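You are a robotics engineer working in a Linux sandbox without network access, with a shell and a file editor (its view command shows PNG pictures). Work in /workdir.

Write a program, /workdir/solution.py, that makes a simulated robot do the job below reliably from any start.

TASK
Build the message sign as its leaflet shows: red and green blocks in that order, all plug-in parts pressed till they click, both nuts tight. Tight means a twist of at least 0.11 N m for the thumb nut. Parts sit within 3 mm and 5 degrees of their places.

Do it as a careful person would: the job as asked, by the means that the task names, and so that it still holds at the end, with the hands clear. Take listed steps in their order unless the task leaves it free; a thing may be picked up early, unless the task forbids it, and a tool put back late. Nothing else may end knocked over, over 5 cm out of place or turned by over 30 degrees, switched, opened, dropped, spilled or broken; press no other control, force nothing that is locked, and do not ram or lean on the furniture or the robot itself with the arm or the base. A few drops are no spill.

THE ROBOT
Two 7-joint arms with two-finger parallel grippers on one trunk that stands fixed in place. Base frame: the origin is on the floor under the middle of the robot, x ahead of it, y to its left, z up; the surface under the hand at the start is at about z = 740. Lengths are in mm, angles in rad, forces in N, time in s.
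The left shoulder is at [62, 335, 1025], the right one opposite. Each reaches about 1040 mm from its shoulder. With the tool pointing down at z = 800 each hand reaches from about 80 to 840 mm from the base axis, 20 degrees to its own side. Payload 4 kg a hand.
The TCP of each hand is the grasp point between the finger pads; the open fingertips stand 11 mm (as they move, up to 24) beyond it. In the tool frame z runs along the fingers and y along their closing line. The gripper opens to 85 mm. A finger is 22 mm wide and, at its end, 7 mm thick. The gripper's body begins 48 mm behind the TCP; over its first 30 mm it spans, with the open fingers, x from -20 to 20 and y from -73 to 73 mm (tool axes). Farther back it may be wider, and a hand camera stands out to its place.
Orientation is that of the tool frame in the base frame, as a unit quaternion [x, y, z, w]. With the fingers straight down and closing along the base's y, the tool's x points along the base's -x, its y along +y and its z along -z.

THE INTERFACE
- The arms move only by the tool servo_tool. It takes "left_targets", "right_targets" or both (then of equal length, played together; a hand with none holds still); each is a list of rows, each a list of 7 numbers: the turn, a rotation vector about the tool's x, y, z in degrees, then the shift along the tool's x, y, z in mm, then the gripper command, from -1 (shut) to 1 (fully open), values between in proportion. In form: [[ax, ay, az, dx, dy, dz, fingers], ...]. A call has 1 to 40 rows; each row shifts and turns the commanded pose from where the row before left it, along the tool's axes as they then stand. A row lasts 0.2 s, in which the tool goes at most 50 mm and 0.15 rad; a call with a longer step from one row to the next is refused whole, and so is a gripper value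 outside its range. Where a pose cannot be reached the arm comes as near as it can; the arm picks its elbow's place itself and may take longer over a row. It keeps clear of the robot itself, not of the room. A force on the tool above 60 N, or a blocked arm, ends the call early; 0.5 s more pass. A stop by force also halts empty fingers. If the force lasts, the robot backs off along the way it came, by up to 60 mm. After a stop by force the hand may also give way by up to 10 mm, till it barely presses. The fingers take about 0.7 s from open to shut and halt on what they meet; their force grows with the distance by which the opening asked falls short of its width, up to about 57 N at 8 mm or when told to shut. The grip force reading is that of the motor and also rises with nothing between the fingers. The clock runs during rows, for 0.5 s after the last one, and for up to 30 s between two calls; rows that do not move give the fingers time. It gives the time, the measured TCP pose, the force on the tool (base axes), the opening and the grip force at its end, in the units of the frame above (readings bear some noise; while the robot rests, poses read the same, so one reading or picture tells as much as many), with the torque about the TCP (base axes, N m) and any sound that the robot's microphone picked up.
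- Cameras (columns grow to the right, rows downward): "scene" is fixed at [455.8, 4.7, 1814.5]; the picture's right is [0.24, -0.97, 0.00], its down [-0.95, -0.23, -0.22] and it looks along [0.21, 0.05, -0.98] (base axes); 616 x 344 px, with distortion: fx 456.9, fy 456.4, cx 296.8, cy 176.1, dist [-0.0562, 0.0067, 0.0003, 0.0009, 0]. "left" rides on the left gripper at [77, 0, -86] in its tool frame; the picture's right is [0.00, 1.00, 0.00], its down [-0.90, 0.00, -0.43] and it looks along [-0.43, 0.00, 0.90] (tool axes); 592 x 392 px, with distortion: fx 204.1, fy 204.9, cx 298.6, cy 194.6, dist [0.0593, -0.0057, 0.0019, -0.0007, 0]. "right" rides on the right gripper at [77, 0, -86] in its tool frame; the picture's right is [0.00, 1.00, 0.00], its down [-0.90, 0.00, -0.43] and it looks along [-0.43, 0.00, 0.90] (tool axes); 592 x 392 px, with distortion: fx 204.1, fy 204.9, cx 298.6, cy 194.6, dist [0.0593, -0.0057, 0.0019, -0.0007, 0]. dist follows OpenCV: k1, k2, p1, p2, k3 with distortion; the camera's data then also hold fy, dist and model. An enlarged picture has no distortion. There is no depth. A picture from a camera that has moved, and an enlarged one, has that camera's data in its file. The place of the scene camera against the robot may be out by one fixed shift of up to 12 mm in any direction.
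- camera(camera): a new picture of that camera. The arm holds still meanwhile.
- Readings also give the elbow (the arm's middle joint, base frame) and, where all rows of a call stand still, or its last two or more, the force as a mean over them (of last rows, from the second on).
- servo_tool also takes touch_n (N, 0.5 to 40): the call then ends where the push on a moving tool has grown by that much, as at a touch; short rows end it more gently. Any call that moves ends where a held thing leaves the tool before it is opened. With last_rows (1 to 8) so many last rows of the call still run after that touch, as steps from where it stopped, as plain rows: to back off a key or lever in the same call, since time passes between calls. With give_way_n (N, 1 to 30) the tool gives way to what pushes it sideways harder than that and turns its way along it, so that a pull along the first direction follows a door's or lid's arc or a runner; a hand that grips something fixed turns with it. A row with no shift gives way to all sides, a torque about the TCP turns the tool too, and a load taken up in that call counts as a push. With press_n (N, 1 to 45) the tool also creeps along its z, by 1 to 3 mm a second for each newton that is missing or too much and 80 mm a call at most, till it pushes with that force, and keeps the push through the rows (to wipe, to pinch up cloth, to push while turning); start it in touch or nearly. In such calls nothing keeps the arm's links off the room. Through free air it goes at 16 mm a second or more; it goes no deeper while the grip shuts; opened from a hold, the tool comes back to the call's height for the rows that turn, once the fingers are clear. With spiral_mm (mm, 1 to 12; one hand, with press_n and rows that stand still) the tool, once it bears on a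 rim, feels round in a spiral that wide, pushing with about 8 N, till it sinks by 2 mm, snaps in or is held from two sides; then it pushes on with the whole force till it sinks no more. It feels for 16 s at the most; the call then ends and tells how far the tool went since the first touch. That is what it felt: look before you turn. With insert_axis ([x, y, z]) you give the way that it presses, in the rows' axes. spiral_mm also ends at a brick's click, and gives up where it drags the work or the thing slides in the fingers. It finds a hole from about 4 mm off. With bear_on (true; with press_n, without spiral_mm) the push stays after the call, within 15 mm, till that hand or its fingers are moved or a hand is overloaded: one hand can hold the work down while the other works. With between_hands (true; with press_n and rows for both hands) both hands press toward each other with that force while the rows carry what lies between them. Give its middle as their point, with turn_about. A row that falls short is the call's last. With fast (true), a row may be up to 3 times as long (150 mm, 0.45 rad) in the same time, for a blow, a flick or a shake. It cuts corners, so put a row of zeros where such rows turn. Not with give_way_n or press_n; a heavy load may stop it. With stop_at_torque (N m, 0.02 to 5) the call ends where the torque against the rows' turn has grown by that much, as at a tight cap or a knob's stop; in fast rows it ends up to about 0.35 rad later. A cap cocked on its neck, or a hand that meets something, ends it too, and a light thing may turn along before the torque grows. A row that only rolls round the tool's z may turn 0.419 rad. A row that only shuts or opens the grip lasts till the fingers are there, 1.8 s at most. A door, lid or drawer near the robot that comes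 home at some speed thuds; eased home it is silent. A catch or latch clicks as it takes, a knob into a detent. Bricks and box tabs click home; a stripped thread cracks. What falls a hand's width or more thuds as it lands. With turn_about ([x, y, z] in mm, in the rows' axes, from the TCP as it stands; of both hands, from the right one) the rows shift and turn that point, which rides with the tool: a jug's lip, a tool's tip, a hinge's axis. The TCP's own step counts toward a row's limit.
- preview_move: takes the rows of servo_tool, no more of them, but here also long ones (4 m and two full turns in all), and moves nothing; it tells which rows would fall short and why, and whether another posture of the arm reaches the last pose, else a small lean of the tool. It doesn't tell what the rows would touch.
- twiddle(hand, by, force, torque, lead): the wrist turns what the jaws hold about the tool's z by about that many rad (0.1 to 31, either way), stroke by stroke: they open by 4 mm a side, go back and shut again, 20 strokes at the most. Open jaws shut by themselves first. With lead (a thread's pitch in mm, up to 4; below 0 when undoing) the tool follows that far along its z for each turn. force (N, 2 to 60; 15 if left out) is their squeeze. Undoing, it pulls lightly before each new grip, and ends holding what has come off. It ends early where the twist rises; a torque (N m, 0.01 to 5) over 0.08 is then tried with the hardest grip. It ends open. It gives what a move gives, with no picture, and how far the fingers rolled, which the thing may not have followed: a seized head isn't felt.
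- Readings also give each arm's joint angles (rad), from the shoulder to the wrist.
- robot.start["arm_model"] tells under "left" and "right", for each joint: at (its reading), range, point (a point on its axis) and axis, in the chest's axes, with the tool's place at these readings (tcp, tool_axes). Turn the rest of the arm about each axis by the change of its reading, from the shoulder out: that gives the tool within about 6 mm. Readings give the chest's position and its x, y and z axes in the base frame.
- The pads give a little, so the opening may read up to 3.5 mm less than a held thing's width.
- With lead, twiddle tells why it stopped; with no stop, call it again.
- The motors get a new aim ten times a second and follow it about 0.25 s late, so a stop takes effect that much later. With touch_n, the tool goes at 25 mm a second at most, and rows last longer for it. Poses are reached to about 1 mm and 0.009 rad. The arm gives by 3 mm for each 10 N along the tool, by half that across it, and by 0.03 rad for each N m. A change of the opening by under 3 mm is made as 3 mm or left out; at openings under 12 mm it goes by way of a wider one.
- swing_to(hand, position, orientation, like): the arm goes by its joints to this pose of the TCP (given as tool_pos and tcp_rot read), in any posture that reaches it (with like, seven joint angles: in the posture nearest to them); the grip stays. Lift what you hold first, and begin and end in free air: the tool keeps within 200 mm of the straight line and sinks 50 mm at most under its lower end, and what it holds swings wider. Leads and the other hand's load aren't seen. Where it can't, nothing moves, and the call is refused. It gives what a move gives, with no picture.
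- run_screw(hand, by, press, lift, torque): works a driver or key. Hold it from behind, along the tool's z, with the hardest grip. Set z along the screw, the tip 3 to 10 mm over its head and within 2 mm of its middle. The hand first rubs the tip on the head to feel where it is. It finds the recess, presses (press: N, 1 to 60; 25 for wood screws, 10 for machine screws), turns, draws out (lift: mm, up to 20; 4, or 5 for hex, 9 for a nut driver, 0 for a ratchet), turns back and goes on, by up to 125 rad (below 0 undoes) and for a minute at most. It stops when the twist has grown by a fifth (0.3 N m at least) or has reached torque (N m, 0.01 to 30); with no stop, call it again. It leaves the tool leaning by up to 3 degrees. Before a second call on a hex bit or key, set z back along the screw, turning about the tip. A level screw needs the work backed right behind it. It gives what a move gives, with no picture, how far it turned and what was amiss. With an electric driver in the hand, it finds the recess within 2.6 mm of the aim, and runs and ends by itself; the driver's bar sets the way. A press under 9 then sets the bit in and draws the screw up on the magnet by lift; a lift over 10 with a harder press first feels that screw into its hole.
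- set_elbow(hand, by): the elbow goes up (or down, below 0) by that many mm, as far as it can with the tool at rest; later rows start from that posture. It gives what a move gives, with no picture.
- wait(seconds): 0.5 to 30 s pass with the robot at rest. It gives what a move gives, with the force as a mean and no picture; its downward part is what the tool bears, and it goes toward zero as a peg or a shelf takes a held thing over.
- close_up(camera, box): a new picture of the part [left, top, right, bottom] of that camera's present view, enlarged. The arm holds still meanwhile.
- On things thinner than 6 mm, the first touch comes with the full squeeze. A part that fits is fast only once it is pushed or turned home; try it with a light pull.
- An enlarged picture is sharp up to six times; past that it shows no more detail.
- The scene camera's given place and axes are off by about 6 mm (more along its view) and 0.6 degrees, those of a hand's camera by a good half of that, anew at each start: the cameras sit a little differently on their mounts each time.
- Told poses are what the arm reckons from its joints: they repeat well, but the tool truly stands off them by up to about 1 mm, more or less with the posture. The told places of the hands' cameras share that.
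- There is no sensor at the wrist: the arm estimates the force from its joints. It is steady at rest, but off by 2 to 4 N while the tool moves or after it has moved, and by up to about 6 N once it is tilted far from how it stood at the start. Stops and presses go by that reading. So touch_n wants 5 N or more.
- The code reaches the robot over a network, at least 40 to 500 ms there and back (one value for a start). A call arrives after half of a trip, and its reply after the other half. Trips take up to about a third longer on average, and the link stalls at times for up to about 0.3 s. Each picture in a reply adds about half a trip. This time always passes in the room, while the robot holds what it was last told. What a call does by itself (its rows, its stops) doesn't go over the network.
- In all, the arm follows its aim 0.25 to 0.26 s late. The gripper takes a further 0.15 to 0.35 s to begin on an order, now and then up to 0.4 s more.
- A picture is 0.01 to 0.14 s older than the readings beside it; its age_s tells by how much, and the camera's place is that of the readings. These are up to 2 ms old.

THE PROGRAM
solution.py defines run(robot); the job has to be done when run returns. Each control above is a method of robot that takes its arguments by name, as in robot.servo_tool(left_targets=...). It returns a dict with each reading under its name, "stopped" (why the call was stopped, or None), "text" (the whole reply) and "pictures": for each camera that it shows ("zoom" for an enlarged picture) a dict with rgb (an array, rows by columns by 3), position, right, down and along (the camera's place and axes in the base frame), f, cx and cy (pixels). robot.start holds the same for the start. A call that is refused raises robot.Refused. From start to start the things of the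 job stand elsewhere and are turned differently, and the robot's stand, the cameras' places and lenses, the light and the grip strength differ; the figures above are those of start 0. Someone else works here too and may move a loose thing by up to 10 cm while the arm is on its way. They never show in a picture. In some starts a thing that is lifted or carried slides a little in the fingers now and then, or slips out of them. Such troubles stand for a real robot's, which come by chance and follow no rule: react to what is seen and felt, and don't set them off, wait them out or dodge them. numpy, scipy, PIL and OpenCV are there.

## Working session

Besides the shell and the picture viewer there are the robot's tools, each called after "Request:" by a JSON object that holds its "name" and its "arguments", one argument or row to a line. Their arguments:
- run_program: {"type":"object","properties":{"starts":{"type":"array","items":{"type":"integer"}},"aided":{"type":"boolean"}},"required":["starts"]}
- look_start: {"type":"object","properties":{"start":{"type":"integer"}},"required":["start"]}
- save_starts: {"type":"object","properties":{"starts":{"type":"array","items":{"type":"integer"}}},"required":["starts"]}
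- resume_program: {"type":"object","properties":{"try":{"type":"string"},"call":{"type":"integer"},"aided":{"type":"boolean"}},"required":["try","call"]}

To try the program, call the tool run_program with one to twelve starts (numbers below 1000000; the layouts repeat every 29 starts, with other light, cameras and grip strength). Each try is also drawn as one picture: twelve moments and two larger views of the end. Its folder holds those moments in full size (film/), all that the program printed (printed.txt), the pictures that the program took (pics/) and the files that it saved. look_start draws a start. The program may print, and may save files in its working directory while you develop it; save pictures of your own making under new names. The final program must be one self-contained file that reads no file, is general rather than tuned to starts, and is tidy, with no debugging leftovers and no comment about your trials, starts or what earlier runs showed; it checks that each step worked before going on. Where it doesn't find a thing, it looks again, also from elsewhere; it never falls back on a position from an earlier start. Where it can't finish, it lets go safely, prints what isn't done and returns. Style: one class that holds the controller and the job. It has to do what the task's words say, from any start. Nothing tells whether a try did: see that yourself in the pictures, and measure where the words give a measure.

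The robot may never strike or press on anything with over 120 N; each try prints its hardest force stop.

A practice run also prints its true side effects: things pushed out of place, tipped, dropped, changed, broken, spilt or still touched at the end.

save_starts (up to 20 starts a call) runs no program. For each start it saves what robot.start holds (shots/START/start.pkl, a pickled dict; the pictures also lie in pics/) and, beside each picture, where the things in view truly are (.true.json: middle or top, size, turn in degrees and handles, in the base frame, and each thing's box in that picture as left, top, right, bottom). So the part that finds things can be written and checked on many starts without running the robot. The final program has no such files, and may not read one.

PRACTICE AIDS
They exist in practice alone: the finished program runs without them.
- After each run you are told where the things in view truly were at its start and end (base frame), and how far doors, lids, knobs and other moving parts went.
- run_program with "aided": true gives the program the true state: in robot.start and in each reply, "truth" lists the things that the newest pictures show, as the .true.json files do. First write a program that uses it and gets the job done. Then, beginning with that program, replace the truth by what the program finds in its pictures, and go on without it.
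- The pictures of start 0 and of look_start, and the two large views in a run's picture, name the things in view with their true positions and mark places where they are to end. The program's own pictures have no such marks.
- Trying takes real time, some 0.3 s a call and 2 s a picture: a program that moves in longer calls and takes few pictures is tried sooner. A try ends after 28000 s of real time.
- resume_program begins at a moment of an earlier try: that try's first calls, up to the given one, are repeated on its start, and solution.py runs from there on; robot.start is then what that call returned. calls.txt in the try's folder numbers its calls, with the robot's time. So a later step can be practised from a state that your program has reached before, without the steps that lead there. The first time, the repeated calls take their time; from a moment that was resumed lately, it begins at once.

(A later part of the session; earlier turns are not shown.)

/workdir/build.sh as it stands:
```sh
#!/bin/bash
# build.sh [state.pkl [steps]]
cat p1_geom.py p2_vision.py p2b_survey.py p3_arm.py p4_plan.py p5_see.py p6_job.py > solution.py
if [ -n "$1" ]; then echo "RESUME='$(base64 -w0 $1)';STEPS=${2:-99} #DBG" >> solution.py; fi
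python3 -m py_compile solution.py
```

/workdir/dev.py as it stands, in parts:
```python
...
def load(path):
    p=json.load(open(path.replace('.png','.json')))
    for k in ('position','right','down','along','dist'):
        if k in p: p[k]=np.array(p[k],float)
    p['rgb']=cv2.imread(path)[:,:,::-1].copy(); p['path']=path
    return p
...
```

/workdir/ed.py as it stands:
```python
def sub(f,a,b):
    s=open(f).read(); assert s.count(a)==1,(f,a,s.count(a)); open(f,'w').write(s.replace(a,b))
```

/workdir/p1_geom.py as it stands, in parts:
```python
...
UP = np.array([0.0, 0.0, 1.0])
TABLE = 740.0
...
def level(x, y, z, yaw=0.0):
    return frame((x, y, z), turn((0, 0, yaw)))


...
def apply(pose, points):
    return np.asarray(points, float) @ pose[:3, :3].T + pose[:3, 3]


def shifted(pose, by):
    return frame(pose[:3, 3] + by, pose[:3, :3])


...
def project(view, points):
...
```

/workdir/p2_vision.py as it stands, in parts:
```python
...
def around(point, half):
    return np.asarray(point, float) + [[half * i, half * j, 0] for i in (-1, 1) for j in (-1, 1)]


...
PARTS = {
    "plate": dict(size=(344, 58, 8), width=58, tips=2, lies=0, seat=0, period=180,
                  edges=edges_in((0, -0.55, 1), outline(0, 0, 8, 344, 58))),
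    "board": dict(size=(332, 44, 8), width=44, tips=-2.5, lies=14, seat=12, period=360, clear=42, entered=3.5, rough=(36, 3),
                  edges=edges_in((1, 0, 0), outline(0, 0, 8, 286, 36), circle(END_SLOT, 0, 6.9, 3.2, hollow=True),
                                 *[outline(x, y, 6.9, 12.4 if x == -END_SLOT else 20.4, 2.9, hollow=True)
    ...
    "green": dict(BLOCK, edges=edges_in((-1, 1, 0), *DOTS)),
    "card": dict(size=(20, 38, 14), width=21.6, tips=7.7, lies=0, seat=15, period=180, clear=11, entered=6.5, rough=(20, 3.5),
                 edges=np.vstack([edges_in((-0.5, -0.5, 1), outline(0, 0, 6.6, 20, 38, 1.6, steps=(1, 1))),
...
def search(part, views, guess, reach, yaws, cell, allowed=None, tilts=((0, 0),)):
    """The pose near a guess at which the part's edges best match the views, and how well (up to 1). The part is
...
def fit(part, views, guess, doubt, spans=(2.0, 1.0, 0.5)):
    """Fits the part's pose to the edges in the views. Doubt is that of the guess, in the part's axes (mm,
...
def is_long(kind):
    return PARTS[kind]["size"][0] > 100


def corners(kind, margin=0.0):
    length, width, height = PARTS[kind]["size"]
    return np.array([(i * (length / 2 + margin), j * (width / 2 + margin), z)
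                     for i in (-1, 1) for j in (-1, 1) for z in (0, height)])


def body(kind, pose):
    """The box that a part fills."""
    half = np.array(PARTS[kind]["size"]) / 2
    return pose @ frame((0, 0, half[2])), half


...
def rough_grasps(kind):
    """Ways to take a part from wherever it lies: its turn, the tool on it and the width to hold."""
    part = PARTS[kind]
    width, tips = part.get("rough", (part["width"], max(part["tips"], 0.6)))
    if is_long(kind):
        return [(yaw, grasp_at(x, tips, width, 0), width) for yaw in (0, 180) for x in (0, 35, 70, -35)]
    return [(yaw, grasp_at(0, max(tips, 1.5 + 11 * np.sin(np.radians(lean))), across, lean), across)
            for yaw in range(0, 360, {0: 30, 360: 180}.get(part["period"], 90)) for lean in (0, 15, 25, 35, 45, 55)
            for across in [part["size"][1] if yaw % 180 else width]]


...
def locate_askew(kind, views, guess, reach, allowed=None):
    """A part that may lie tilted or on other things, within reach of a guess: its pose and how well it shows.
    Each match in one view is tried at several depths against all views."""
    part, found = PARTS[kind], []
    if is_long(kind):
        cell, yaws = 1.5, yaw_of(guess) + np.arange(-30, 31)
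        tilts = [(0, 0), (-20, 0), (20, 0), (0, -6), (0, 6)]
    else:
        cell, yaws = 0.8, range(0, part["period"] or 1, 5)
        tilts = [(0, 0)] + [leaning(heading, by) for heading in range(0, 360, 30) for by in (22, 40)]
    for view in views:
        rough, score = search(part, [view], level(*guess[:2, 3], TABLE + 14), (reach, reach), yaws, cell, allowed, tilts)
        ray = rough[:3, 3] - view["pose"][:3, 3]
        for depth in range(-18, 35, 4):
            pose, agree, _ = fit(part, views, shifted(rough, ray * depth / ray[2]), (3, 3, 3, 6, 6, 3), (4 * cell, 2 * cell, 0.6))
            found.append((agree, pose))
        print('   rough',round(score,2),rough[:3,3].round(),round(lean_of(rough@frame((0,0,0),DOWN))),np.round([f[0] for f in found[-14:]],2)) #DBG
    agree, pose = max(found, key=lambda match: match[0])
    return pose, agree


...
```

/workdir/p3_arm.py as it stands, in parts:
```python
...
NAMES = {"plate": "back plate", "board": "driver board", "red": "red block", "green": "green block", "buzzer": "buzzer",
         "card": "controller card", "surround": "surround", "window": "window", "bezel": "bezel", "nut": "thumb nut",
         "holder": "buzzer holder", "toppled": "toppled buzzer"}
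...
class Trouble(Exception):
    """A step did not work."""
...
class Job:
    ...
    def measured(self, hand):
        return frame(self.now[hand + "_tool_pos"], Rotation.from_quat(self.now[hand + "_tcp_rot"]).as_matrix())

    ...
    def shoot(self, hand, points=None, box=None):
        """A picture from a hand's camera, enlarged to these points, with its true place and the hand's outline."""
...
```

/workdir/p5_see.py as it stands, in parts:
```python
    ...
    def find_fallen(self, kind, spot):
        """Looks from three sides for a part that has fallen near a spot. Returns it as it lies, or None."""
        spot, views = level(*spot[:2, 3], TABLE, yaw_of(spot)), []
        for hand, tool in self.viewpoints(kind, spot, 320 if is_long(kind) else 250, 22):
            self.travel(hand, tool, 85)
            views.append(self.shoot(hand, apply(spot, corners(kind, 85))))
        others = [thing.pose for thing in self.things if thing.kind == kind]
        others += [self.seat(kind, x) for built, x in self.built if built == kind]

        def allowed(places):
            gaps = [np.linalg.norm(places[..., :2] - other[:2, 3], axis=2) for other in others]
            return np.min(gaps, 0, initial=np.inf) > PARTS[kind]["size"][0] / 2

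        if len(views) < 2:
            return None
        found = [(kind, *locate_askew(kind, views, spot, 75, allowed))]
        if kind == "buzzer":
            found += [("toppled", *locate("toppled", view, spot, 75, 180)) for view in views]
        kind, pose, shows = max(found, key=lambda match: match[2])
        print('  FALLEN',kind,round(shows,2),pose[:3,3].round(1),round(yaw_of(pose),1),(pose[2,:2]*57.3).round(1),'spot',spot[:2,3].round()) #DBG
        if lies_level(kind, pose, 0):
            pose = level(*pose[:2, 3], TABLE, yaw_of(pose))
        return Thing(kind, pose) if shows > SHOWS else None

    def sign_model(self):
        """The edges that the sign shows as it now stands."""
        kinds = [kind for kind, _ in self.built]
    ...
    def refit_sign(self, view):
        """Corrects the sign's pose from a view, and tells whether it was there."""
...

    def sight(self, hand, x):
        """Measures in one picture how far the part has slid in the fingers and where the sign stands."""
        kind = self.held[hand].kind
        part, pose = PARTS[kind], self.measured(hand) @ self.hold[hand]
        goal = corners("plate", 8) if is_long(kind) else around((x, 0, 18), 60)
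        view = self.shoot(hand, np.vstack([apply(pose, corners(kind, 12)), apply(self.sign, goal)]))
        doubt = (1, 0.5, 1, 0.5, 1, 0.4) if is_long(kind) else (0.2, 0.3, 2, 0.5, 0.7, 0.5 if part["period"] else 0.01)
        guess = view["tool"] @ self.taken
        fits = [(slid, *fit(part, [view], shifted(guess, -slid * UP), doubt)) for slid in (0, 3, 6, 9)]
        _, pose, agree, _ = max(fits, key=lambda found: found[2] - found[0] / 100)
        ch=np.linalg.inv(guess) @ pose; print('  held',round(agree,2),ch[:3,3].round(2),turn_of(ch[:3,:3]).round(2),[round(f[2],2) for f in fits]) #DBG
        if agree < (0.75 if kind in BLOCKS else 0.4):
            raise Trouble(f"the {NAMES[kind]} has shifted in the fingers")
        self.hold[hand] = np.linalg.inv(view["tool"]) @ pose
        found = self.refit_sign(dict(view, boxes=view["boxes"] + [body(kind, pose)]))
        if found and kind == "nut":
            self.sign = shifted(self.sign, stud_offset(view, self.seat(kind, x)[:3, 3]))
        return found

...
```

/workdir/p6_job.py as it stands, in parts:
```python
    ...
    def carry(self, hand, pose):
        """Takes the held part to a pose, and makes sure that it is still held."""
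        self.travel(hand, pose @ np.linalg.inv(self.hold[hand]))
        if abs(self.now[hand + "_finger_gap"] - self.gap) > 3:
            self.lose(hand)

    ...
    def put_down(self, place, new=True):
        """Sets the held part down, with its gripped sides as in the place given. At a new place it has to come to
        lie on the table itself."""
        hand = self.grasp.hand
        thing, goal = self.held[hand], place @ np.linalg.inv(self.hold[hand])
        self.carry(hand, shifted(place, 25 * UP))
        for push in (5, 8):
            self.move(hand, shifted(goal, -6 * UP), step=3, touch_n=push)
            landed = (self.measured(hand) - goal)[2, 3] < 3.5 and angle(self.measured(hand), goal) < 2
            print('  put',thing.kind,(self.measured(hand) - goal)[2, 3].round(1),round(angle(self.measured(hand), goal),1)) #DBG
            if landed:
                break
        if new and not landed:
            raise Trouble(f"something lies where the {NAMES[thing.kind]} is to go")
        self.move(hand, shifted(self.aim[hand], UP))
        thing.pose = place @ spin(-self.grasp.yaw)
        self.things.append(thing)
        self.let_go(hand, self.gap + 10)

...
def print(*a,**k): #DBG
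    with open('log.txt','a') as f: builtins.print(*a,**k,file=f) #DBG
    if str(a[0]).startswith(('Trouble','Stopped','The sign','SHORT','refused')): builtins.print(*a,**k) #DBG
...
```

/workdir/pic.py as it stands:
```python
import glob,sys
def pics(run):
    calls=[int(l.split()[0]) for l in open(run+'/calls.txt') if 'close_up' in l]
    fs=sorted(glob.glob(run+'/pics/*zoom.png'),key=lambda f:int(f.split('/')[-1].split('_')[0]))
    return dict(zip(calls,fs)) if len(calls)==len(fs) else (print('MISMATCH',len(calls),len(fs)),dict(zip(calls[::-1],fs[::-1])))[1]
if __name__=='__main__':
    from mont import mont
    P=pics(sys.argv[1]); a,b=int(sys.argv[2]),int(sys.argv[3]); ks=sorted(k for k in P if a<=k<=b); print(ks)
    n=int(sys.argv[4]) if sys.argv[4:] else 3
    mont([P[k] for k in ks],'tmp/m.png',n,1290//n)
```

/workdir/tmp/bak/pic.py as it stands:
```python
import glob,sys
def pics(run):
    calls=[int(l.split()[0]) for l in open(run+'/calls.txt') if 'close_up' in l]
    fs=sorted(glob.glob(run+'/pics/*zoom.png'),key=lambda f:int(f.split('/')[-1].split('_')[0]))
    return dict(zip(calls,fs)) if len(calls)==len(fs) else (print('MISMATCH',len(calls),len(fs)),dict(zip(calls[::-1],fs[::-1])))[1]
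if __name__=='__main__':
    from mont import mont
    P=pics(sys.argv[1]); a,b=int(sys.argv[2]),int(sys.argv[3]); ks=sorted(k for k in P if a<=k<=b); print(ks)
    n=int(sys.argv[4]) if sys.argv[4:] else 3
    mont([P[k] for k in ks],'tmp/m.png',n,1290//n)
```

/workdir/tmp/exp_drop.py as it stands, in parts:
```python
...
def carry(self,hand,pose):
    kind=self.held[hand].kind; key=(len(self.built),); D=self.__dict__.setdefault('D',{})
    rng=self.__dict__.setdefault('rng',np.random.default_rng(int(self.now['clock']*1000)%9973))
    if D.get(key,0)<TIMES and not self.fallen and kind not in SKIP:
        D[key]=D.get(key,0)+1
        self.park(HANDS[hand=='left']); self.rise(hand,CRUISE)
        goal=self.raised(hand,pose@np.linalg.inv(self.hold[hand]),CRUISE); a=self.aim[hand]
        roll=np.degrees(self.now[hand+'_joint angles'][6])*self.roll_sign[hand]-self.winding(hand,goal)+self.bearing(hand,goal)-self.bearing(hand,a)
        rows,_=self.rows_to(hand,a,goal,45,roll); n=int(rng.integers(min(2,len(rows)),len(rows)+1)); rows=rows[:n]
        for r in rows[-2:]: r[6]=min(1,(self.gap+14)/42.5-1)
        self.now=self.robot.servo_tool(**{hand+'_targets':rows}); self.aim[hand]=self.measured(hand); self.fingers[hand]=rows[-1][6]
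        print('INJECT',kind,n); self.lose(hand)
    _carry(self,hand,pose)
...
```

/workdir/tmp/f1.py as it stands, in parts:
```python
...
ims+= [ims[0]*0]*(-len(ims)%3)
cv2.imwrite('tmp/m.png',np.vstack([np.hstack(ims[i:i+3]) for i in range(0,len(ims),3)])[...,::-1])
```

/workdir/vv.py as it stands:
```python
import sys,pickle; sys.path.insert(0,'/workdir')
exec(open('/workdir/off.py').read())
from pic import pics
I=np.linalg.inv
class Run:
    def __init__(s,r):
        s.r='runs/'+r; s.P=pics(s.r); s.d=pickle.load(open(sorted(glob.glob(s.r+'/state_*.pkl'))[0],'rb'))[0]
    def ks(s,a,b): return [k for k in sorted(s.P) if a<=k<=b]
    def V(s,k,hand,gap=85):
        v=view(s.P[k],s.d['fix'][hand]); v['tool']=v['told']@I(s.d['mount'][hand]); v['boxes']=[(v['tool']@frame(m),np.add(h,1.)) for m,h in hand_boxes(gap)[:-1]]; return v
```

```bash
cd /workdir; python3 - <<'E'
from ed import sub
sub('p2_vision.py','clear=11, entered=6.5, rough=(20, 3.5)','clear=11, entered=6.5, rough=(38, 3.5)')
sub('p2_vision.py','for across in [part["size"][1] if yaw % 180 else width]]','for across in [part["size"][0] if yaw % 180 else width]]')
sub('p2_vision.py','''    for view in views:
        rough, score = search(part, [view], level(*guess[:2, 3], TABLE + 14), (reach, reach), yaws, cell, allowed, tilts)
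''','''    for view in views:
        flat = search(part, [view], level(*guess[:2, 3], TABLE + part["lies"]), (reach, reach), yaws, cell, allowed)[0]
        pose, agree, _ = fit(part, views, flat, (3, 3, 0.4, 0.1, 0.1, 3), (4 * cell, 2 * cell, 0.6))
        found.append((agree + 0.05, pose))
        print('   flat',round(agree,2),pose[:3,3].round()) #DBG
        rough, score = search(part, [view], level(*guess[:2, 3], TABLE + 14), (reach, reach), yaws, cell, allowed, tilts)
''')
sub('p5_see.py','''    def sight(self, hand, x):
        """Measures in one picture how far the part has slid in the fingers and where the sign stands."""
        kind = self.held[hand].kind
        part, pose = PARTS[kind], self.measured(hand) @ self.hold[hand]
        goal = corners("plate", 8) if is_long(kind) else around((x, 0, 18), 60)
        view = self.shoot(hand, np.vstack([apply(pose, corners(kind, 12)), apply(self.sign, goal)]))
        doubt''','''    def note_slide(self, hand, also=np.empty((0, 3))):
        """Measures how far the part has slid in the fingers. Returns the view, which also takes in some points, or
        None if the part is no longer held straight."""
        kind = self.held[hand].kind
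        part, pose = PARTS[kind], self.measured(hand) @ self.hold[hand]
        view = self.shoot(hand, np.vstack([apply(pose, corners(kind, 12)), also]))
        doubt''')
sub('p5_see.py','''            raise Trouble(f"the {NAMES[kind]} has shifted in the fingers")
        self.hold[hand] = np.linalg.inv(view["tool"]) @ pose
        found = self.refit_sign(dict(view, boxes=view["boxes"] + [body(kind, pose)]))
''','''            return None
        self.hold[hand] = np.linalg.inv(view["tool"]) @ pose
        return dict(view, boxes=view["boxes"] + [body(kind, pose)])

    def sight(self, hand, x):
        """Measures in one picture how the part is held and where the sign stands. Tells whether that was there."""
        kind = self.held[hand].kind
        view = self.note_slide(hand, apply(self.sign, corners("plate", 8) if is_long(kind) else around((x, 0, 18), 60)))
        if not view:
            raise Trouble(f"the {NAMES[kind]} has shifted in the fingers")
        found = self.refit_sign(view)
''')
sub('p6_job.py','''        thing, goal = self.held[hand], place @ np.linalg.inv(self.hold[hand])
        self.carry(hand, shifted(place, 25 * UP))
''','''        self.carry(hand, shifted(place, 25 * UP))
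        self.note_slide(hand)
        thing, goal = self.held[hand], place @ np.linalg.inv(self.hold[hand])
''')
E
./build.sh; ls runs/053_start114/pics | sed -n '1,3p'; grep -n "" runs/053_start114/calls.txt | sed -n '195,215p' | cut -c1-150
```

```text
000_left.json
000_left.png
000_right.json
195:195 314.7 s close_up
196:196 316.1 s servo_tool
197:197 319.3 s servo_tool
198:198 320.1 s servo_tool
199:199 320.1 s close_up
200:200 321.3 s servo_tool
201:201 322.9 s servo_tool
202:202 324.3 s servo_tool
203:203 324.4 s close_up
204:204 325.4 s servo_tool
205:205 326.6 s servo_tool
206:206 329.3 s servo_tool
207:207 330.3 s servo_tool
208:208 332.1 s servo_tool
209:209 333.1 s servo_tool
210:210 335.5 s servo_tool
211:211 336.3 s swing_to
212:212 336.4 s close_up
213:213 339.5 s servo_tool
214:214 339.6 s close_up
215:215 342.6 s servo_tool
```

```bash
cd /workdir; python3 - <<'E'
from ed import sub
sub('tmp/exp_drop.py',"n=int(rng.integers(min(2,len(rows)),len(rows)+1))","n=int(rng.integers(1,min(7,len(rows))+1))")
E
./build.sh; cat tmp/exp_drop.py >> solution.py
```

```text
(no output)
```

Request:
{"name": "run_program", "arguments": {
  "starts": [111,113,116],
  "aided": true
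}}

```text
start 111: the program ran to its end; ended at 1111 s after 560 calls; force stops 0; side effects: none; picture: runs/054_start111/film.png
truly, at the start (base frame, mm): sign back plate middle [633.0, 30.0, 764.0], turned -87.0 degrees; driver board middle [522.0, 228.0, 758.0], turned -88.0 degrees; sign surround middle [538.0, -132.0, 752.0], turned -89.0 degrees; sign window middle [819.0, 233.0, 755.0], turned -79.0 degrees; sign bezel middle [778.0, -165.0, 756.0], turned -90.0 degrees; green dot matrix block middle [595.0, 412.0, 747.0], turned -133.0 degrees; red dot matrix block middle [609.0, 277.0, 747.0], turned -155.0 degrees; red dot matrix block middle [638.0, -243.0, 747.0], turned 96.0 degrees; green dot matrix block middle [544.0, -363.0, 747.0], turned -163.0 degrees; red dot matrix block middle [677.0, 407.0, 747.0], turned 51.0 degrees; red dot matrix block middle [701.0, 257.0, 747.0], turned -164.0 degrees; controller card middle [854.0, -132.0, 747.0], turned -2.0 degrees; buzzer middle [682.0, -347.0, 748.0], turned -9.0 degrees; thumb nut middle [488.0, -339.0, 747.0], turned -120.0 degrees; thumb nut middle [724.0, 112.0, 747.0], turned 121.0 degrees; parts rest middle [522.0, 228.0, 747.0], turned -88.0 degrees
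truly, at the end (base frame, mm): sign back plate middle [632.0, 31.0, 764.0], turned -87.0 degrees; driver board middle [638.0, 34.0, 773.0], turned -85.0 degrees; sign surround middle [538.0, -132.0, 752.0], turned -89.0 degrees; sign window middle [819.0, 233.0, 755.0], turned -79.0 degrees; sign bezel middle [778.0, -165.0, 756.0], turned -90.0 degrees; green dot matrix block middle [629.0, 130.0, 767.0], turned -85.0 degrees; red dot matrix block middle [609.0, 277.0, 747.0], turned -155.0 degrees; red dot matrix block middle [638.0, -243.0, 747.0], turned 96.0 degrees; green dot matrix block middle [544.0, -363.0, 747.0], turned -163.0 degrees; red dot matrix block middle [677.0, 407.0, 747.0], turned 51.0 degrees; red dot matrix block middle [682.0, 199.0, 747.0], turned -164.0 degrees; controller card middle [854.0, -132.0, 747.0], turned -2.0 degrees; buzzer middle [682.0, -347.0, 748.0], turned -9.0 degrees; thumb nut middle [488.0, -339.0, 747.0], turned -120.0 degrees; thumb nut middle [724.0, 112.0, 747.0], turned 121.0 degrees; power lead middle [619.0, -525.0, 743.0]
Trouble: the driver board slipped.
Trouble: the green block slipped.
Trouble: the red block slipped.
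Trouble: something lies where the red block is to go.
Trouble: the sign is not where it was.
Trouble: the sign is not where it was.
Trouble: the sign is not where it was.
Trouble: the sign is not where it was.
SHORT left  [ 5.73  3.87 -5.39] 0.8339659334201608 109 [0.108, 1.056, -0.646, 1.107, 0.599, 1.148, 0.778] [423.0, 297.2, 1234.8] [-2.2, -1.6, 0.1] []
Trouble: the sign is not where it was.
Stopped. Not fitted: red block, red block, green block, red block, red block, buzzer, controller card, surround, window, bezel, thumb nut, thumb nut.

start 113: the program ran to its end; ended at 1233 s after 672 calls; force stops 0; side effects: none; picture: runs/054_start113/film.png
truly, at the start (base frame, mm): sign back plate middle [705.0, 18.0, 764.0], turned -90.0 degrees; driver board middle [586.0, 267.0, 758.0], turned -93.0 degrees; sign surround middle [559.0, -113.0, 752.0], turned -95.0 degrees; sign window middle [849.0, 250.0, 755.0], turned -85.0 degrees; sign bezel middle [844.0, -161.0, 756.0], turned -86.0 degrees; green dot matrix block middle [755.0, 330.0, 747.0], turned -103.0 degrees; red dot matrix block middle [750.0, 249.0, 747.0], turned 127.0 degrees; red dot matrix block middle [758.0, -219.0, 747.0], turned 94.0 degrees; green dot matrix block middle [771.0, -378.0, 747.0], turned -83.0 degrees; red dot matrix block middle [693.0, 321.0, 747.0], turned -89.0 degrees; red dot matrix block middle [717.0, 392.0, 747.0], turned -90.0 degrees; controller card middle [655.0, -198.0, 747.0], turned 67.0 degrees; buzzer middle [639.0, -105.0, 748.0], turned 49.0 degrees; thumb nut middle [647.0, -298.0, 747.0], turned 76.0 degrees; thumb nut middle [688.0, -244.0, 747.0], turned -1.0 degrees; parts rest middle [586.0, 267.0, 747.0], turned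 -93.0 degrees
truly, at the end (base frame, mm): sign back plate middle [655.0, 91.0, 764.0], turned -95.0 degrees; driver board middle [663.0, 71.0, 757.0], turned -24.0 degrees; sign surround middle [560.0, -113.0, 752.0], turned -95.0 degrees; sign window middle [848.0, 250.0, 755.0], turned -85.0 degrees; sign bezel middle [844.0, -161.0, 756.0], turned -86.0 degrees; green dot matrix block middle [574.0, 110.0, 757.0], turned 156.0 degrees; red dot matrix block middle [747.0, 252.0, 747.0], turned 127.0 degrees; red dot matrix block middle [758.0, -219.0, 747.0], turned 94.0 degrees; green dot matrix block middle [771.0, -378.0, 747.0], turned -83.0 degrees; red dot matrix block middle [614.0, 270.0, 750.0], turned 121.0 degrees; red dot matrix block middle [717.0, 392.0, 747.0], turned -90.0 degrees; controller card middle [655.0, -198.0, 747.0], turned 67.0 degrees; buzzer middle [630.0, -103.0, 747.0], turned 94.0 degrees; thumb nut middle [647.0, -298.0, 747.0], turned 76.0 degrees; thumb nut middle [688.0, -244.0, 747.0], turned -1.0 degrees; power lead middle [669.0, -525.0, 743.0]
Trouble: the back plate slipped.
Trouble: the driver board slipped.
Trouble: the green block slipped.
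SHORT left stopped in row 1 (left hand): the held thing left the tool; the commanded pose is now the measured one [ 0.08 -0.33 -0.97] 0.14541135547199344 105 [-0.096, 1.042, -0.695, 1.093, 0.635, 1.201, 1.107] [419.1, 371.0, 1240.0] [0.3, -0.1, 0.3] ['stopped in row 1 (left hand): the held thing left the tool; the commanded pose is now the measured one']
Trouble: the green block slipped.
Trouble: the red block slipped.
SHORT left stopped in row 13 (left hand): the held thing left the tool; the commanded pose is now the measured one [6.14 6.55 1.85] 7.216633041160401 155 [0.185, 0.831, -0.386, 1.339, 0.326, 1.03, -0.497] [365.0, 279.0, 1310.0] [0.9, 0.6, -0.2] ['stopped in row 13 (left hand): the held thing left the tool; the commanded pose is now the measured one']
Trouble: the red block slipped.
SHORT left stopped in row 1 (left hand): the held thing left the tool; the commanded pose is now the measured one [ 0.5  -0.41  0.7 ] 0.3942299063628639 159 [0.066, 0.846, -0.501, 1.365, 0.344, 0.984, -0.206] [373.0, 314.9, 1306.0] [1.2, 0.1, 0.3] ['stopped in row 1 (left hand): the held thing left the tool; the commanded pose is now the measured one']
Trouble: the red block slipped.
Trouble: something lies where the red block is to go.
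Trouble: the sign is not where it was.
Trouble: the sign is not where it was.
Trouble: the sign is not where it was.
Trouble: the sign is not where it was.
Trouble: the sign is not where it was.
Stopped. Not fitted: red block, red block, green block, red block, red block, buzzer, controller card, surround, window, bezel, thumb nut, thumb nut.

start 116: the program ran to its end; ended at 1009 s after 500 calls; force stops 0; side effects: none; picture: runs/054_start116/film.png
truly, at the start (base frame, mm): sign back plate middle [665.0, -13.0, 764.0], turned -83.0 degrees; driver board middle [503.0, 236.0, 758.0], turned -92.0 degrees; sign surround middle [488.0, -163.0, 752.0], turned -90.0 degrees; sign window middle [791.0, 254.0, 755.0], turned -100.0 degrees; sign bezel middle [784.0, -171.0, 756.0], turned -90.0 degrees; green dot matrix block middle [595.0, 409.0, 747.0], turned 109.0 degrees; red dot matrix block middle [676.0, 381.0, 747.0], turned -37.0 degrees; red dot matrix block middle [570.0, -224.0, 747.0], turned -148.0 degrees; green dot matrix block middle [603.0, -322.0, 747.0], turned -35.0 degrees; red dot matrix block middle [600.0, 216.0, 747.0], turned -115.0 degrees; red dot matrix block middle [631.0, 282.0, 747.0], turned -91.0 degrees; controller card middle [543.0, -418.0, 747.0], turned 74.0 degrees; buzzer middle [548.0, -4.0, 748.0], turned 95.0 degrees; thumb nut middle [854.0, -69.0, 747.0], turned 180.0 degrees; thumb nut middle [692.0, -428.0, 747.0], turned -108.0 degrees; parts rest middle [503.0, 236.0, 747.0], turned -92.0 degrees
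truly, at the end (base frame, mm): sign back plate middle [630.0, -10.0, 764.0], turned -84.0 degrees; driver board middle [630.0, -10.0, 756.0], turned -84.0 degrees; sign surround middle [487.0, -163.0, 752.0], turned -90.0 degrees; sign window middle [791.0, 254.0, 755.0], turned -100.0 degrees; sign bezel middle [784.0, -171.0, 756.0], turned -90.0 degrees; green dot matrix block middle [656.0, 251.0, 755.0], turned -118.0 degrees; red dot matrix block middle [628.0, 9.0, 762.0], turned -84.0 degrees; red dot matrix block middle [595.0, -137.0, 748.0], turned -116.0 degrees; green dot matrix block middle [620.0, 86.0, 762.0], turned 96.0 degrees; red dot matrix block middle [624.0, 47.0, 762.0], turned -85.0 degrees; red dot matrix block middle [630.0, 285.0, 747.0], turned -84.0 degrees; controller card middle [543.0, -418.0, 747.0], turned 74.0 degrees; buzzer middle [528.0, -44.0, 747.0], turned 46.0 degrees; thumb nut middle [854.0, -69.0, 747.0], turned 180.0 degrees; thumb nut middle [692.0, -428.0, 747.0], turned -108.0 degrees; power lead middle [619.0, -525.0, 743.0]
Trouble: the back plate slipped.
Trouble: the driver board slipped.
Trouble: the green block slipped.
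Trouble: the red block slipped.
Trouble: the red block slipped.
Trouble: no green block is in sight.
Trouble: no green block is in sight.
Trouble: no green block is in sight.
Trouble: no green block is in sight.
Trouble: no green block is in sight.
Trouble: no green block is in sight.
Stopped. Not fitted: green block, red block, red block, buzzer, controller card, surround, window, bezel, thumb nut, thumb nut.
```

```bash
cd /workdir; for s in 111 113 116; do echo "#### $s"; sed -n '/INJECT/,$p' runs/054_start$s/log.txt | grep -v -E "rough|flat|^stock|press|label|SHORT" | cut -c1-170 | head -${N:-62}; done
```

```text
#### 111
INJECT board 1
Trouble: the driver board slipped.
  FALLEN board 0.72 [529.4 188.4 758.2] 91.9 [-1.6  2.9] spot [527. 187.]
  TRUTH [([530.0, 188.0, 763.0], [332.0, 44.0, 8.0])] found mid [529.6 188.5 762.2]
pick board left 9.4 0 [ 0.2  0.2 -0.3] None
  taken 0.86 [ 0.56 -0.24  0.  ] [ 0.   -0.01 -0.1 ]
  held 0.85 [ 0.08 -0.03  0.27] [ 0.01 -0.31  0.07] [0.85, 0.8, 0.48, 0.19]
  put board 0.9 0.1
== step board 0 t 272 call 120
  locate board 0.9 0.98 [522.1 228.7 753.8] 92.02
  locate board 0.8 0.88 [522.1 228.7 753.8] -88.01
  locate board 0.9 0.99 [522.4 228.5 754.2] 91.95
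pick board left 9.6 0 [ 0.1 -0.5 -0.8] None
  taken 0.86 [ 0.62 -0.13 -0.  ] [ 0.    0.03 -0.26]
  held 0.9 [-0.   -0.02 -0.17] [-0.    0.22 -0.04] [0.9, 0.89, 0.73, 0.27]
  sign 1.0 [631.96  30.54 740.  ] 92.97 [0.24 0.81 0.3 ]
lower board left [-0.15 -0.29  0.43] False False ends [1.1 0.2] [ 0.1  -0.42 -0.09] [-1.2, -2.0, -0.2]
  CHECK board 0.99 [ 0.99  0.13 -0.56] [ 0.53 -0.14  0.  ]
== step green 96 t 316 call 142
  locate green 0.75 1.0 [594.5 411.3 740.1] 46.97
  locate green 0.83 1.0 [594.7 411.3 740. ] -133.0
pick green left 9.7 0 [-0.3 -0.2  0.2] None
  taken 1.0 [-0.56 -0.53  0.1 ] [-0.03  0.35 -0.07]
INJECT green 6
Trouble: the green block slipped.
  FALLEN green 1.01 [603.4 326.8 739.7] 2.3 [0. 0.] spot [606. 318.]
  TRUTH [([604.0, 327.0, 747.0], [38.0, 38.0, 14.0]), ([544.0, -363.0, 747.0], [38.0, 38.0, 14.0])] found mid [603.4 326.8 747. ]
== step green 96 t 380 call 181
  locate green 0.76 1.0 [603.5 326.7 740.2] 2.28
  locate green 0.84 1.0 [603.4 326.8 740.1] -177.72
pick green left 9.4 0 [ 0.4 -0.5 -0.6] None
  taken 1.0 [ 1.1  -0.59 -0.16] [-0.4  -0.02 -0.26]
  held 1.0 [-0.2  -0.05 -0.24] [-0.27  0.15  0.07] [1.0, 1.0, 0.67, 0.65]
  put green 0.1 0.1
  locate green 0.77 1.0 [708.  181.3 739.9] -90.22
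  locate green 0.82 1.0 [707.8 181.1 739.9] -90.23
pick green left 9.5 0 [0.2 0.1 0.4] None
  taken 1.0 [ 1.24 -0.59 -0.22] [-0.21  0.06 -0.43]
  held 1.0 [-0.17  0.05 -0.21] [-0.12  0.06  0.02] [1.0, 1.0, 0.64, 0.63]
  sign 1.0 [631.63  31.26 739.96] 92.95 [0.16 0.19 0.26]
lower green left [-0.02 -0.14  1.41] True False 
== step red 58 t 454 call 228
  locate red 0.82 1.0 [699.5 256.5 739.9] 15.56
  locate red 0.84 1.0 [700.  256.8 739.9] -164.35
pick red left 9.9 0 [ 0.4 -0.2 -0. ] None
  taken 1.0 [-0.07 -0.54 -0.03] [-0.01  0.1  -0.24]
INJECT red 6
Trouble: the red block slipped.
  FALLEN red 0.89 [624.3 125.2 754.2] 3.1 [-0.1 -0.1] spot [667. 188.]
  TRUTH [([666.0, 194.0, 751.0], [38.0, 38.0, 14.0]), ([609.0, 277.0, 747.0], [38.0, 38.0, 14.0])] found mid [624.3 125.2 761.2]
pick red left 3.0 0 [-0.2 -0.8 -0.2] None
  taken 0.24 [-0.56 -0.41  0.01] [-0.   -0.02 -0.09]
  held 0.32 [ 0.03  1.35 -5.45] [0.12 0.13 1.26] [0.17, 0.05, 0.32, 0.17]
  put red 21.4 0.9
  put red 21.2 0.7
Trouble: something lies where the red block is to go.
  held 0.28 [ 0.13  1.51 -5.85] [-0.87  0.54 -0.16] [0.17, 0.02, 0.28, 0.16]
  put red 8.8 0.9
  put red 6.9 1.3
  FALLEN red 1.05 [681.4 195.6 739.3] 16.3 [ 0. -0.] spot [624. 125.]
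  TRUTH [([682.0, 195.0, 747.0], [38.0, 38.0, 14.0]), ([609.0, 277.0, 747.0], [38.0, 38.0, 14.0])] found mid [681.4 195.6 747. ]
== step red 58 t 588 call 300
#### 113
INJECT plate 2
Trouble: the back plate slipped.
  FALLEN plate 0.84 [685.2  60.2 739.5] 86.7 [0. 0.] spot [664.  93.]
  TRUTH [([686.0, 60.0, 764.0], [344.0, 58.0, 48.0])] found mid [685.2  60.2 744. ]
== step plate 0 t 229 call 103
  locate plate 0.74 0.76 [685.6  60.8 739.9] 86.79
  locate plate 0.77 1.0 [685.2  59.7 740. ] 86.74
pick plate left 9.3 0 [ 0.3 -0.   0.2] None
  taken 0.95 [ 0.36  0.02 -0.  ] [-0.    0.    0.01]
  held 1.0 [ 0.31  0.05 -0.27] [-0.02  0.41  0.13] [1.0, 1.0, 0.78, 0.5]
  put plate -0.9 0.6
  locate plate 0.76 0.77 [656.1  91.2 739.9] 84.15
== step board 0 t 269 call 124
  locate board 0.88 0.98 [585.5 267.3 753.8] 86.68
  locate board 0.79 0.9 [585.6 267.2 753.9] -93.31
  locate board 0.87 0.97 [585.7 267.6 754.3] 86.76
pick board left 9.5 0 [-0.4 -0.3  0.3] None
  taken 0.86 [ 1.33  0.16 -0.  ] [-0.    0.01 -0.13]
INJECT board 4
Trouble: the driver board slipped.
  FALLEN board 0.85 [576.8 128.5 756.9] 85.0 [-4.7 -2.4] spot [578.  98.]
  TRUTH [([577.0, 129.0, 762.0], [332.0, 44.0, 8.0])] found mid [576.6 128.8 760.9]
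pick board left 9.2 0 [-0.6 -0.3 -0.6] None
  taken 0.85 [-0.04  0.08  0.  ] [-0.    0.   -0.25]
  held 0.85 [ 0.    0.05 -0.01] [-0.01 -0.04 -0.02] [0.85, 0.83, 0.7, 0.39]
  put board 0.2 0.4
== step board 0 t 367 call 181
  locate board 0.87 0.96 [585.3 268.4 753.8] 86.88
  locate board 0.8 0.88 [585.3 268.4 753.8] -93.11
  locate board 0.88 0.97 [585.5 268.2 754.2] 86.86
pick board left 9.5 0 [ 0.2 -0.   0.1] None
  taken 0.88 [ 1.01  0.31 -0.  ] [-0.01  0.01 -0.26]
  held 0.87 [0.06 0.07 0.05] [-0.01  0.   -0.06] [0.87, 0.81, 0.6, 0.4]
  sign 0.97 [656.19  90.83 740.  ] 84.17 [0.26 0.62 0.3 ]
   settle [ 0.64 -0.08 -0.86] [ 0.02  0.17 -0.01]
lower board left [-0.16 -0.28  0.44] False False ends [0.8 0.3] [-0.26  0.11  0.13] [0.8, 1.1, 0.0]
  CHECK board 1.0 [ 1.15  0.85 -0.7 ] [ 0.36  0.08 -0.03]
== step green 96 t 410 call 205
  locate green 0.74 1.0 [755.2 329.5 739.8] 76.92
  locate green 0.79 1.0 [754.9 329.9 739.5] -103.09
pick green left 8.9 0 [ 0.   0.  -0.1] None
  taken 1.0 [ 1.09 -0.12 -0.11] [-0.09  0.1  -0.16]
INJECT green 3
Trouble: the green block slipped.
  FALLEN green 1.04 [747.1 312.6 740.1] 55.0 [-0.  0.] spot [744. 314.]
  TRUTH [([747.0, 312.0, 747.0], [38.0, 38.0, 14.0]), ([771.0, -378.0, 747.0], [38.0, 38.0, 14.0])] found mid [747.1 312.6 747. ]
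== step green 96 t 471 call 245
  locate green 0.69 1.0 [747.3 312.6 739.9] 54.99
  locate green 0.82 1.0 [746.8 312.5 739.5] -125.02
pick green left 4.5 0 [-0.5 -0.  -0.5] None
  taken 1.0 [ 1.04 -0.13 -0.14] [-0.21  0.07 -0.27]
Trouble: the green block slipped.
  FALLEN green 0.98 [668.1 208.7 759.6] 84.4 [-0.2  0.1] spot [667. 208.]
  TRUTH [([669.0, 208.0, 767.0], [38.0, 38.0, 14.0]), ([771.0, -378.0, 747.0], [38.0, 38.0, 14.0])] found mid [668.1 208.7 766.6]
pick green left 7.6 0 [-0.3  0.2  0.2] None
  taken 1.0 [ 1.06 -0.12 -0.11] [ 0.06  0.19 -0.15]
  held 1.0 [-0.23  0.01 -0.24] [-0.01  0.23  0.01] [1.0, 0.34, 0.66, 0.64]
  put green -0.2 0.1
== step green 96 t 578 call 304
  locate green 0.76 1.0 [575.  108.6 739.9] -0.07
  locate green 0.79 1.0 [574.9 109.  739.7] 179.97
pick green left 9.8 0 [-0.3  0.4 -1.3] None
#### 116
INJECT plate 1
Trouble: the back plate slipped.
  FALLEN plate 0.98 [633.2 -12.2 739.6] 96.1 [0. 0.] spot [635. -14.]
  TRUTH [([633.0, -12.0, 764.0], [344.0, 58.0, 48.0])] found mid [633.2 -12.2 744. ]
== step plate 0 t 242 call 103
  locate plate 0.73 0.8 [633.  -11.8 739.7] 96.21
== step board 0 t 258 call 105
  locate board 0.88 0.99 [503.2 235.4 753.8] 88.4
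  locate board 0.79 0.89 [503.2 235.4 753.8] -91.6
  locate board 0.88 1.0 [502.5 235.6 754. ] 88.35
pick board left 9.4 0 [-0.2  0.2  0. ] None
  taken 0.99 [ 0.25  0.38 -0.  ] [-0.01  0.02  0.08]
INJECT board 5
Trouble: the driver board slipped.
  FALLEN board 0.96 [549.4  45.5 748.5] 89.8 [ 0.2 20.8] spot [545.  21.]
  TRUTH [([551.0, 46.0, 752.0], [332.0, 44.0, 8.0])] found mid [550.9  45.5 752.2]
pick board left 8.2 0 [ 0.6 -0.6  0.5] None
  taken 0.94 [0.21 0.33 0.  ] [-0.01 -0.01  0.01]
  held 0.97 [0.05 0.06 0.24] [-0.01  0.17 -0.07] [0.97, 0.95, 0.58, 0.26]
  put board 0.5 0.3
== step board 0 t 366 call 161
  locate board 0.87 0.99 [503.1 235.6 753.8] 88.37
  locate board 0.79 0.9 [503.2 235.6 753.9] -91.63
  locate board 0.87 1.0 [502.5 235.6 753.9] 88.32
pick board left 9.4 0 [-0.2  0.  -0.2] None
  taken 0.98 [ 0.36  0.45 -0.  ] [-0.01  0.02  0.04]
  held 0.97 [0.04 0.12 0.04] [-0.01  0.08 -0.04] [0.97, 0.93, 0.72, 0.27]
  sign 1.0 [632.55 -12.96 739.99] 96.21 [0.27 0.45 0.3 ]
lower board left [-0.02  0.31  1.13] False False ends [1.2 1.1] [ 0.05  0.01 -0.15] [-0.1, -1.0, -0.8]
  CHECK board 1.0 [-0.26 -0.45 -0.57] [ 0.48  0.06 -0.15]
== step green 96 t 408 call 183
  locate green 0.68 1.0 [595.7 408.3 739.8] 19.02
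  locate green 0.81 1.0 [595.6 408.3 739.8] -71.0
pick green left 9.5 0 [ 0.1 -0.2 -0.4] None
  taken 1.0 [-0.78  0.34 -0.07] [-0.09 -0.03 -0.09]
INJECT green 5
Trouble: the green block slipped.
  FALLEN green 0.91 [598.1 217.6 739.4] 63.1 [-0.  0.] spot [613. 190.]
  TRUTH [([656.0, 251.0, 755.0], [38.0, 38.0, 14.0]), ([603.0, -322.0, 747.0], [38.0, 38.0, 14.0])] found mid [598.1 217.6 747. ]
== step green 96 t 464 call 222
  locate green 0.74 1.0 [ 603.1 -322.2  740.1] 55.13
  locate green 0.8 1.0 [ 603.3 -322.3  740. ] -34.84
pick green right 9.8 0 [ 0.1 -0.2 -0.3] None
  taken 1.0 [-0.97  0.07 -0.02] [0.02 0.09 0.06]
  held 1.0 [-0.03  0.05 -0.  ] [ 0.02  0.11 -0.01] [1.0, 1.0, 0.59, 0.58]
  sign 0.93 [633.77 -12.21 740.01] 95.95 [0.12 0.19 0.29]
lower green right [-0.4   0.17  1.37] True False 
== step red 58 t 518 call 249
  locate red 0.8 1.0 [599.9 214.2 740. ] 63.01
  locate red 0.83 1.0 [599.1 214.3 739.9] -116.92
pick red left 9.5 0 [ 0.4 -0.2 -0.4] None
  taken 1.0 [ 0.07  0.35 -0.02] [-0.14 -0.05 -0.05]
INJECT red 6
Trouble: the red block slipped.
  FALLEN red 0.99 [608.3 160.3 746.7] 12.7 [  0.  -29.9] spot [607. 167.]
  TRUTH [([607.0, 165.0, 753.0], [38.0, 38.0, 14.0]), ([630.0, 285.0, 747.0], [38.0, 38.0, 14.0])] found mid [607.5 163.9 752.7]
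pick red left 5.6 25 [-0.4 -0.8  0.2] None
  taken 1.0 [-0.28  0.32  0.2 ] [ 0.07  0.18 -0.24]
  held 1.0 [0.03 0.07 0.26] [ 0.24  0.02 -0.01] [1.0, 1.0, 1.0, 1.0]
  put red -0.0 0.3
== step red 58 t 625 call 310
  locate red 0.77 1.0 [540.4  58.9 739.9] 0.27
```

```bash
cd /workdir; sed -n '/^def edge_hits/,/^def is_long/p' p2_vision.py | sed -n '14,34p'; cat > tmp/f2.py <<'E'
from vv import *
ims=[]
for f in sys.argv[1:]:
    kind,spot,views,others,T=pickle.load(open(f,'rb'))
    if is_long(kind): continue
    c=np.array(T[0]['centre'])
    row=[]
    for v in views:
        p=project(v,c); im=np.ascontiguousarray(v['rgb'])
        s=v['f']/np.linalg.norm(c-v['pose'][:3,3])*45
        M=np.float32([[100/s,0,100-p[0]*100/s],[0,100/s,100-p[1]*100/s]])
        row.append(cv2.warpAffine(im,M,(200,200),flags=cv2.INTER_CUBIC))
    row+=[row[0]*0]*(3-len(row)); im=np.hstack(row)
    cv2.putText(im,f"{f[5:].replace('start','').replace('fall_','')[:-4]} {kind} z{c[2]:.0f} d{np.linalg.norm(c[:2]-spot[:2,3]):.0f}",(3,14),0,.5,(255,255,0),1); ims.append(im)
ims+= [ims[0]*0]*(-len(ims)%3)
cv2.imwrite('tmp/m.png',np.vstack([np.hstack(ims[i:i+3]) for i in range(0,len(ims),3)])[...,::-1])
E
./px tmp/f2.py runs/054_*/fall_*.pkl
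```

```text
    peak = np.clip(np.argmax(merit, 1), 1, len(offsets) - 2)
    before, at, after = (drop[np.arange(len(peak)), peak + k] for k in (-1, 0, 1))
    found = visible & (merit.max(1) > 4)
    offset = offsets[peak] + pace * np.clip((before - after) / np.minimum(2 * (before - 2 * at + after), -1e-6), -1, 1)
    hits = points + offset[:, None] * normals
    planes = np.cross(hits - view["pose"][:3, 3], np.cross(pose[:3, 2], normals))
    planes /= np.linalg.norm(planes, axis=1, keepdims=True)
    rows = np.column_stack([local, hits, planes, np.sum(planes * normals, 1), at / (at + 15), np.full(len(at), pixel)])
    return rows[found], int(visible.sum())


def fit(part, views, guess, doubt, spans=(2.0, 1.0, 0.5)):
    """Fits the part's pose to the edges in the views. Doubt is that of the guess, in the part's axes (mm,
    degrees). Returns the pose, the share of visible edges that agree, and the doubt that is left."""
    pose, spread, agree = guess, 0.0, 0.0
    prior = np.diag(1 / np.r_[doubt, 0.1] ** 2)
    normal = prior
    for span in spans:
        found = [edge_hits(view, part, pose, span) for view in views]
        rows, visible = np.vstack([rows for rows, _ in found]), sum(count for _, count in found)
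        if len(rows) < 12:
```

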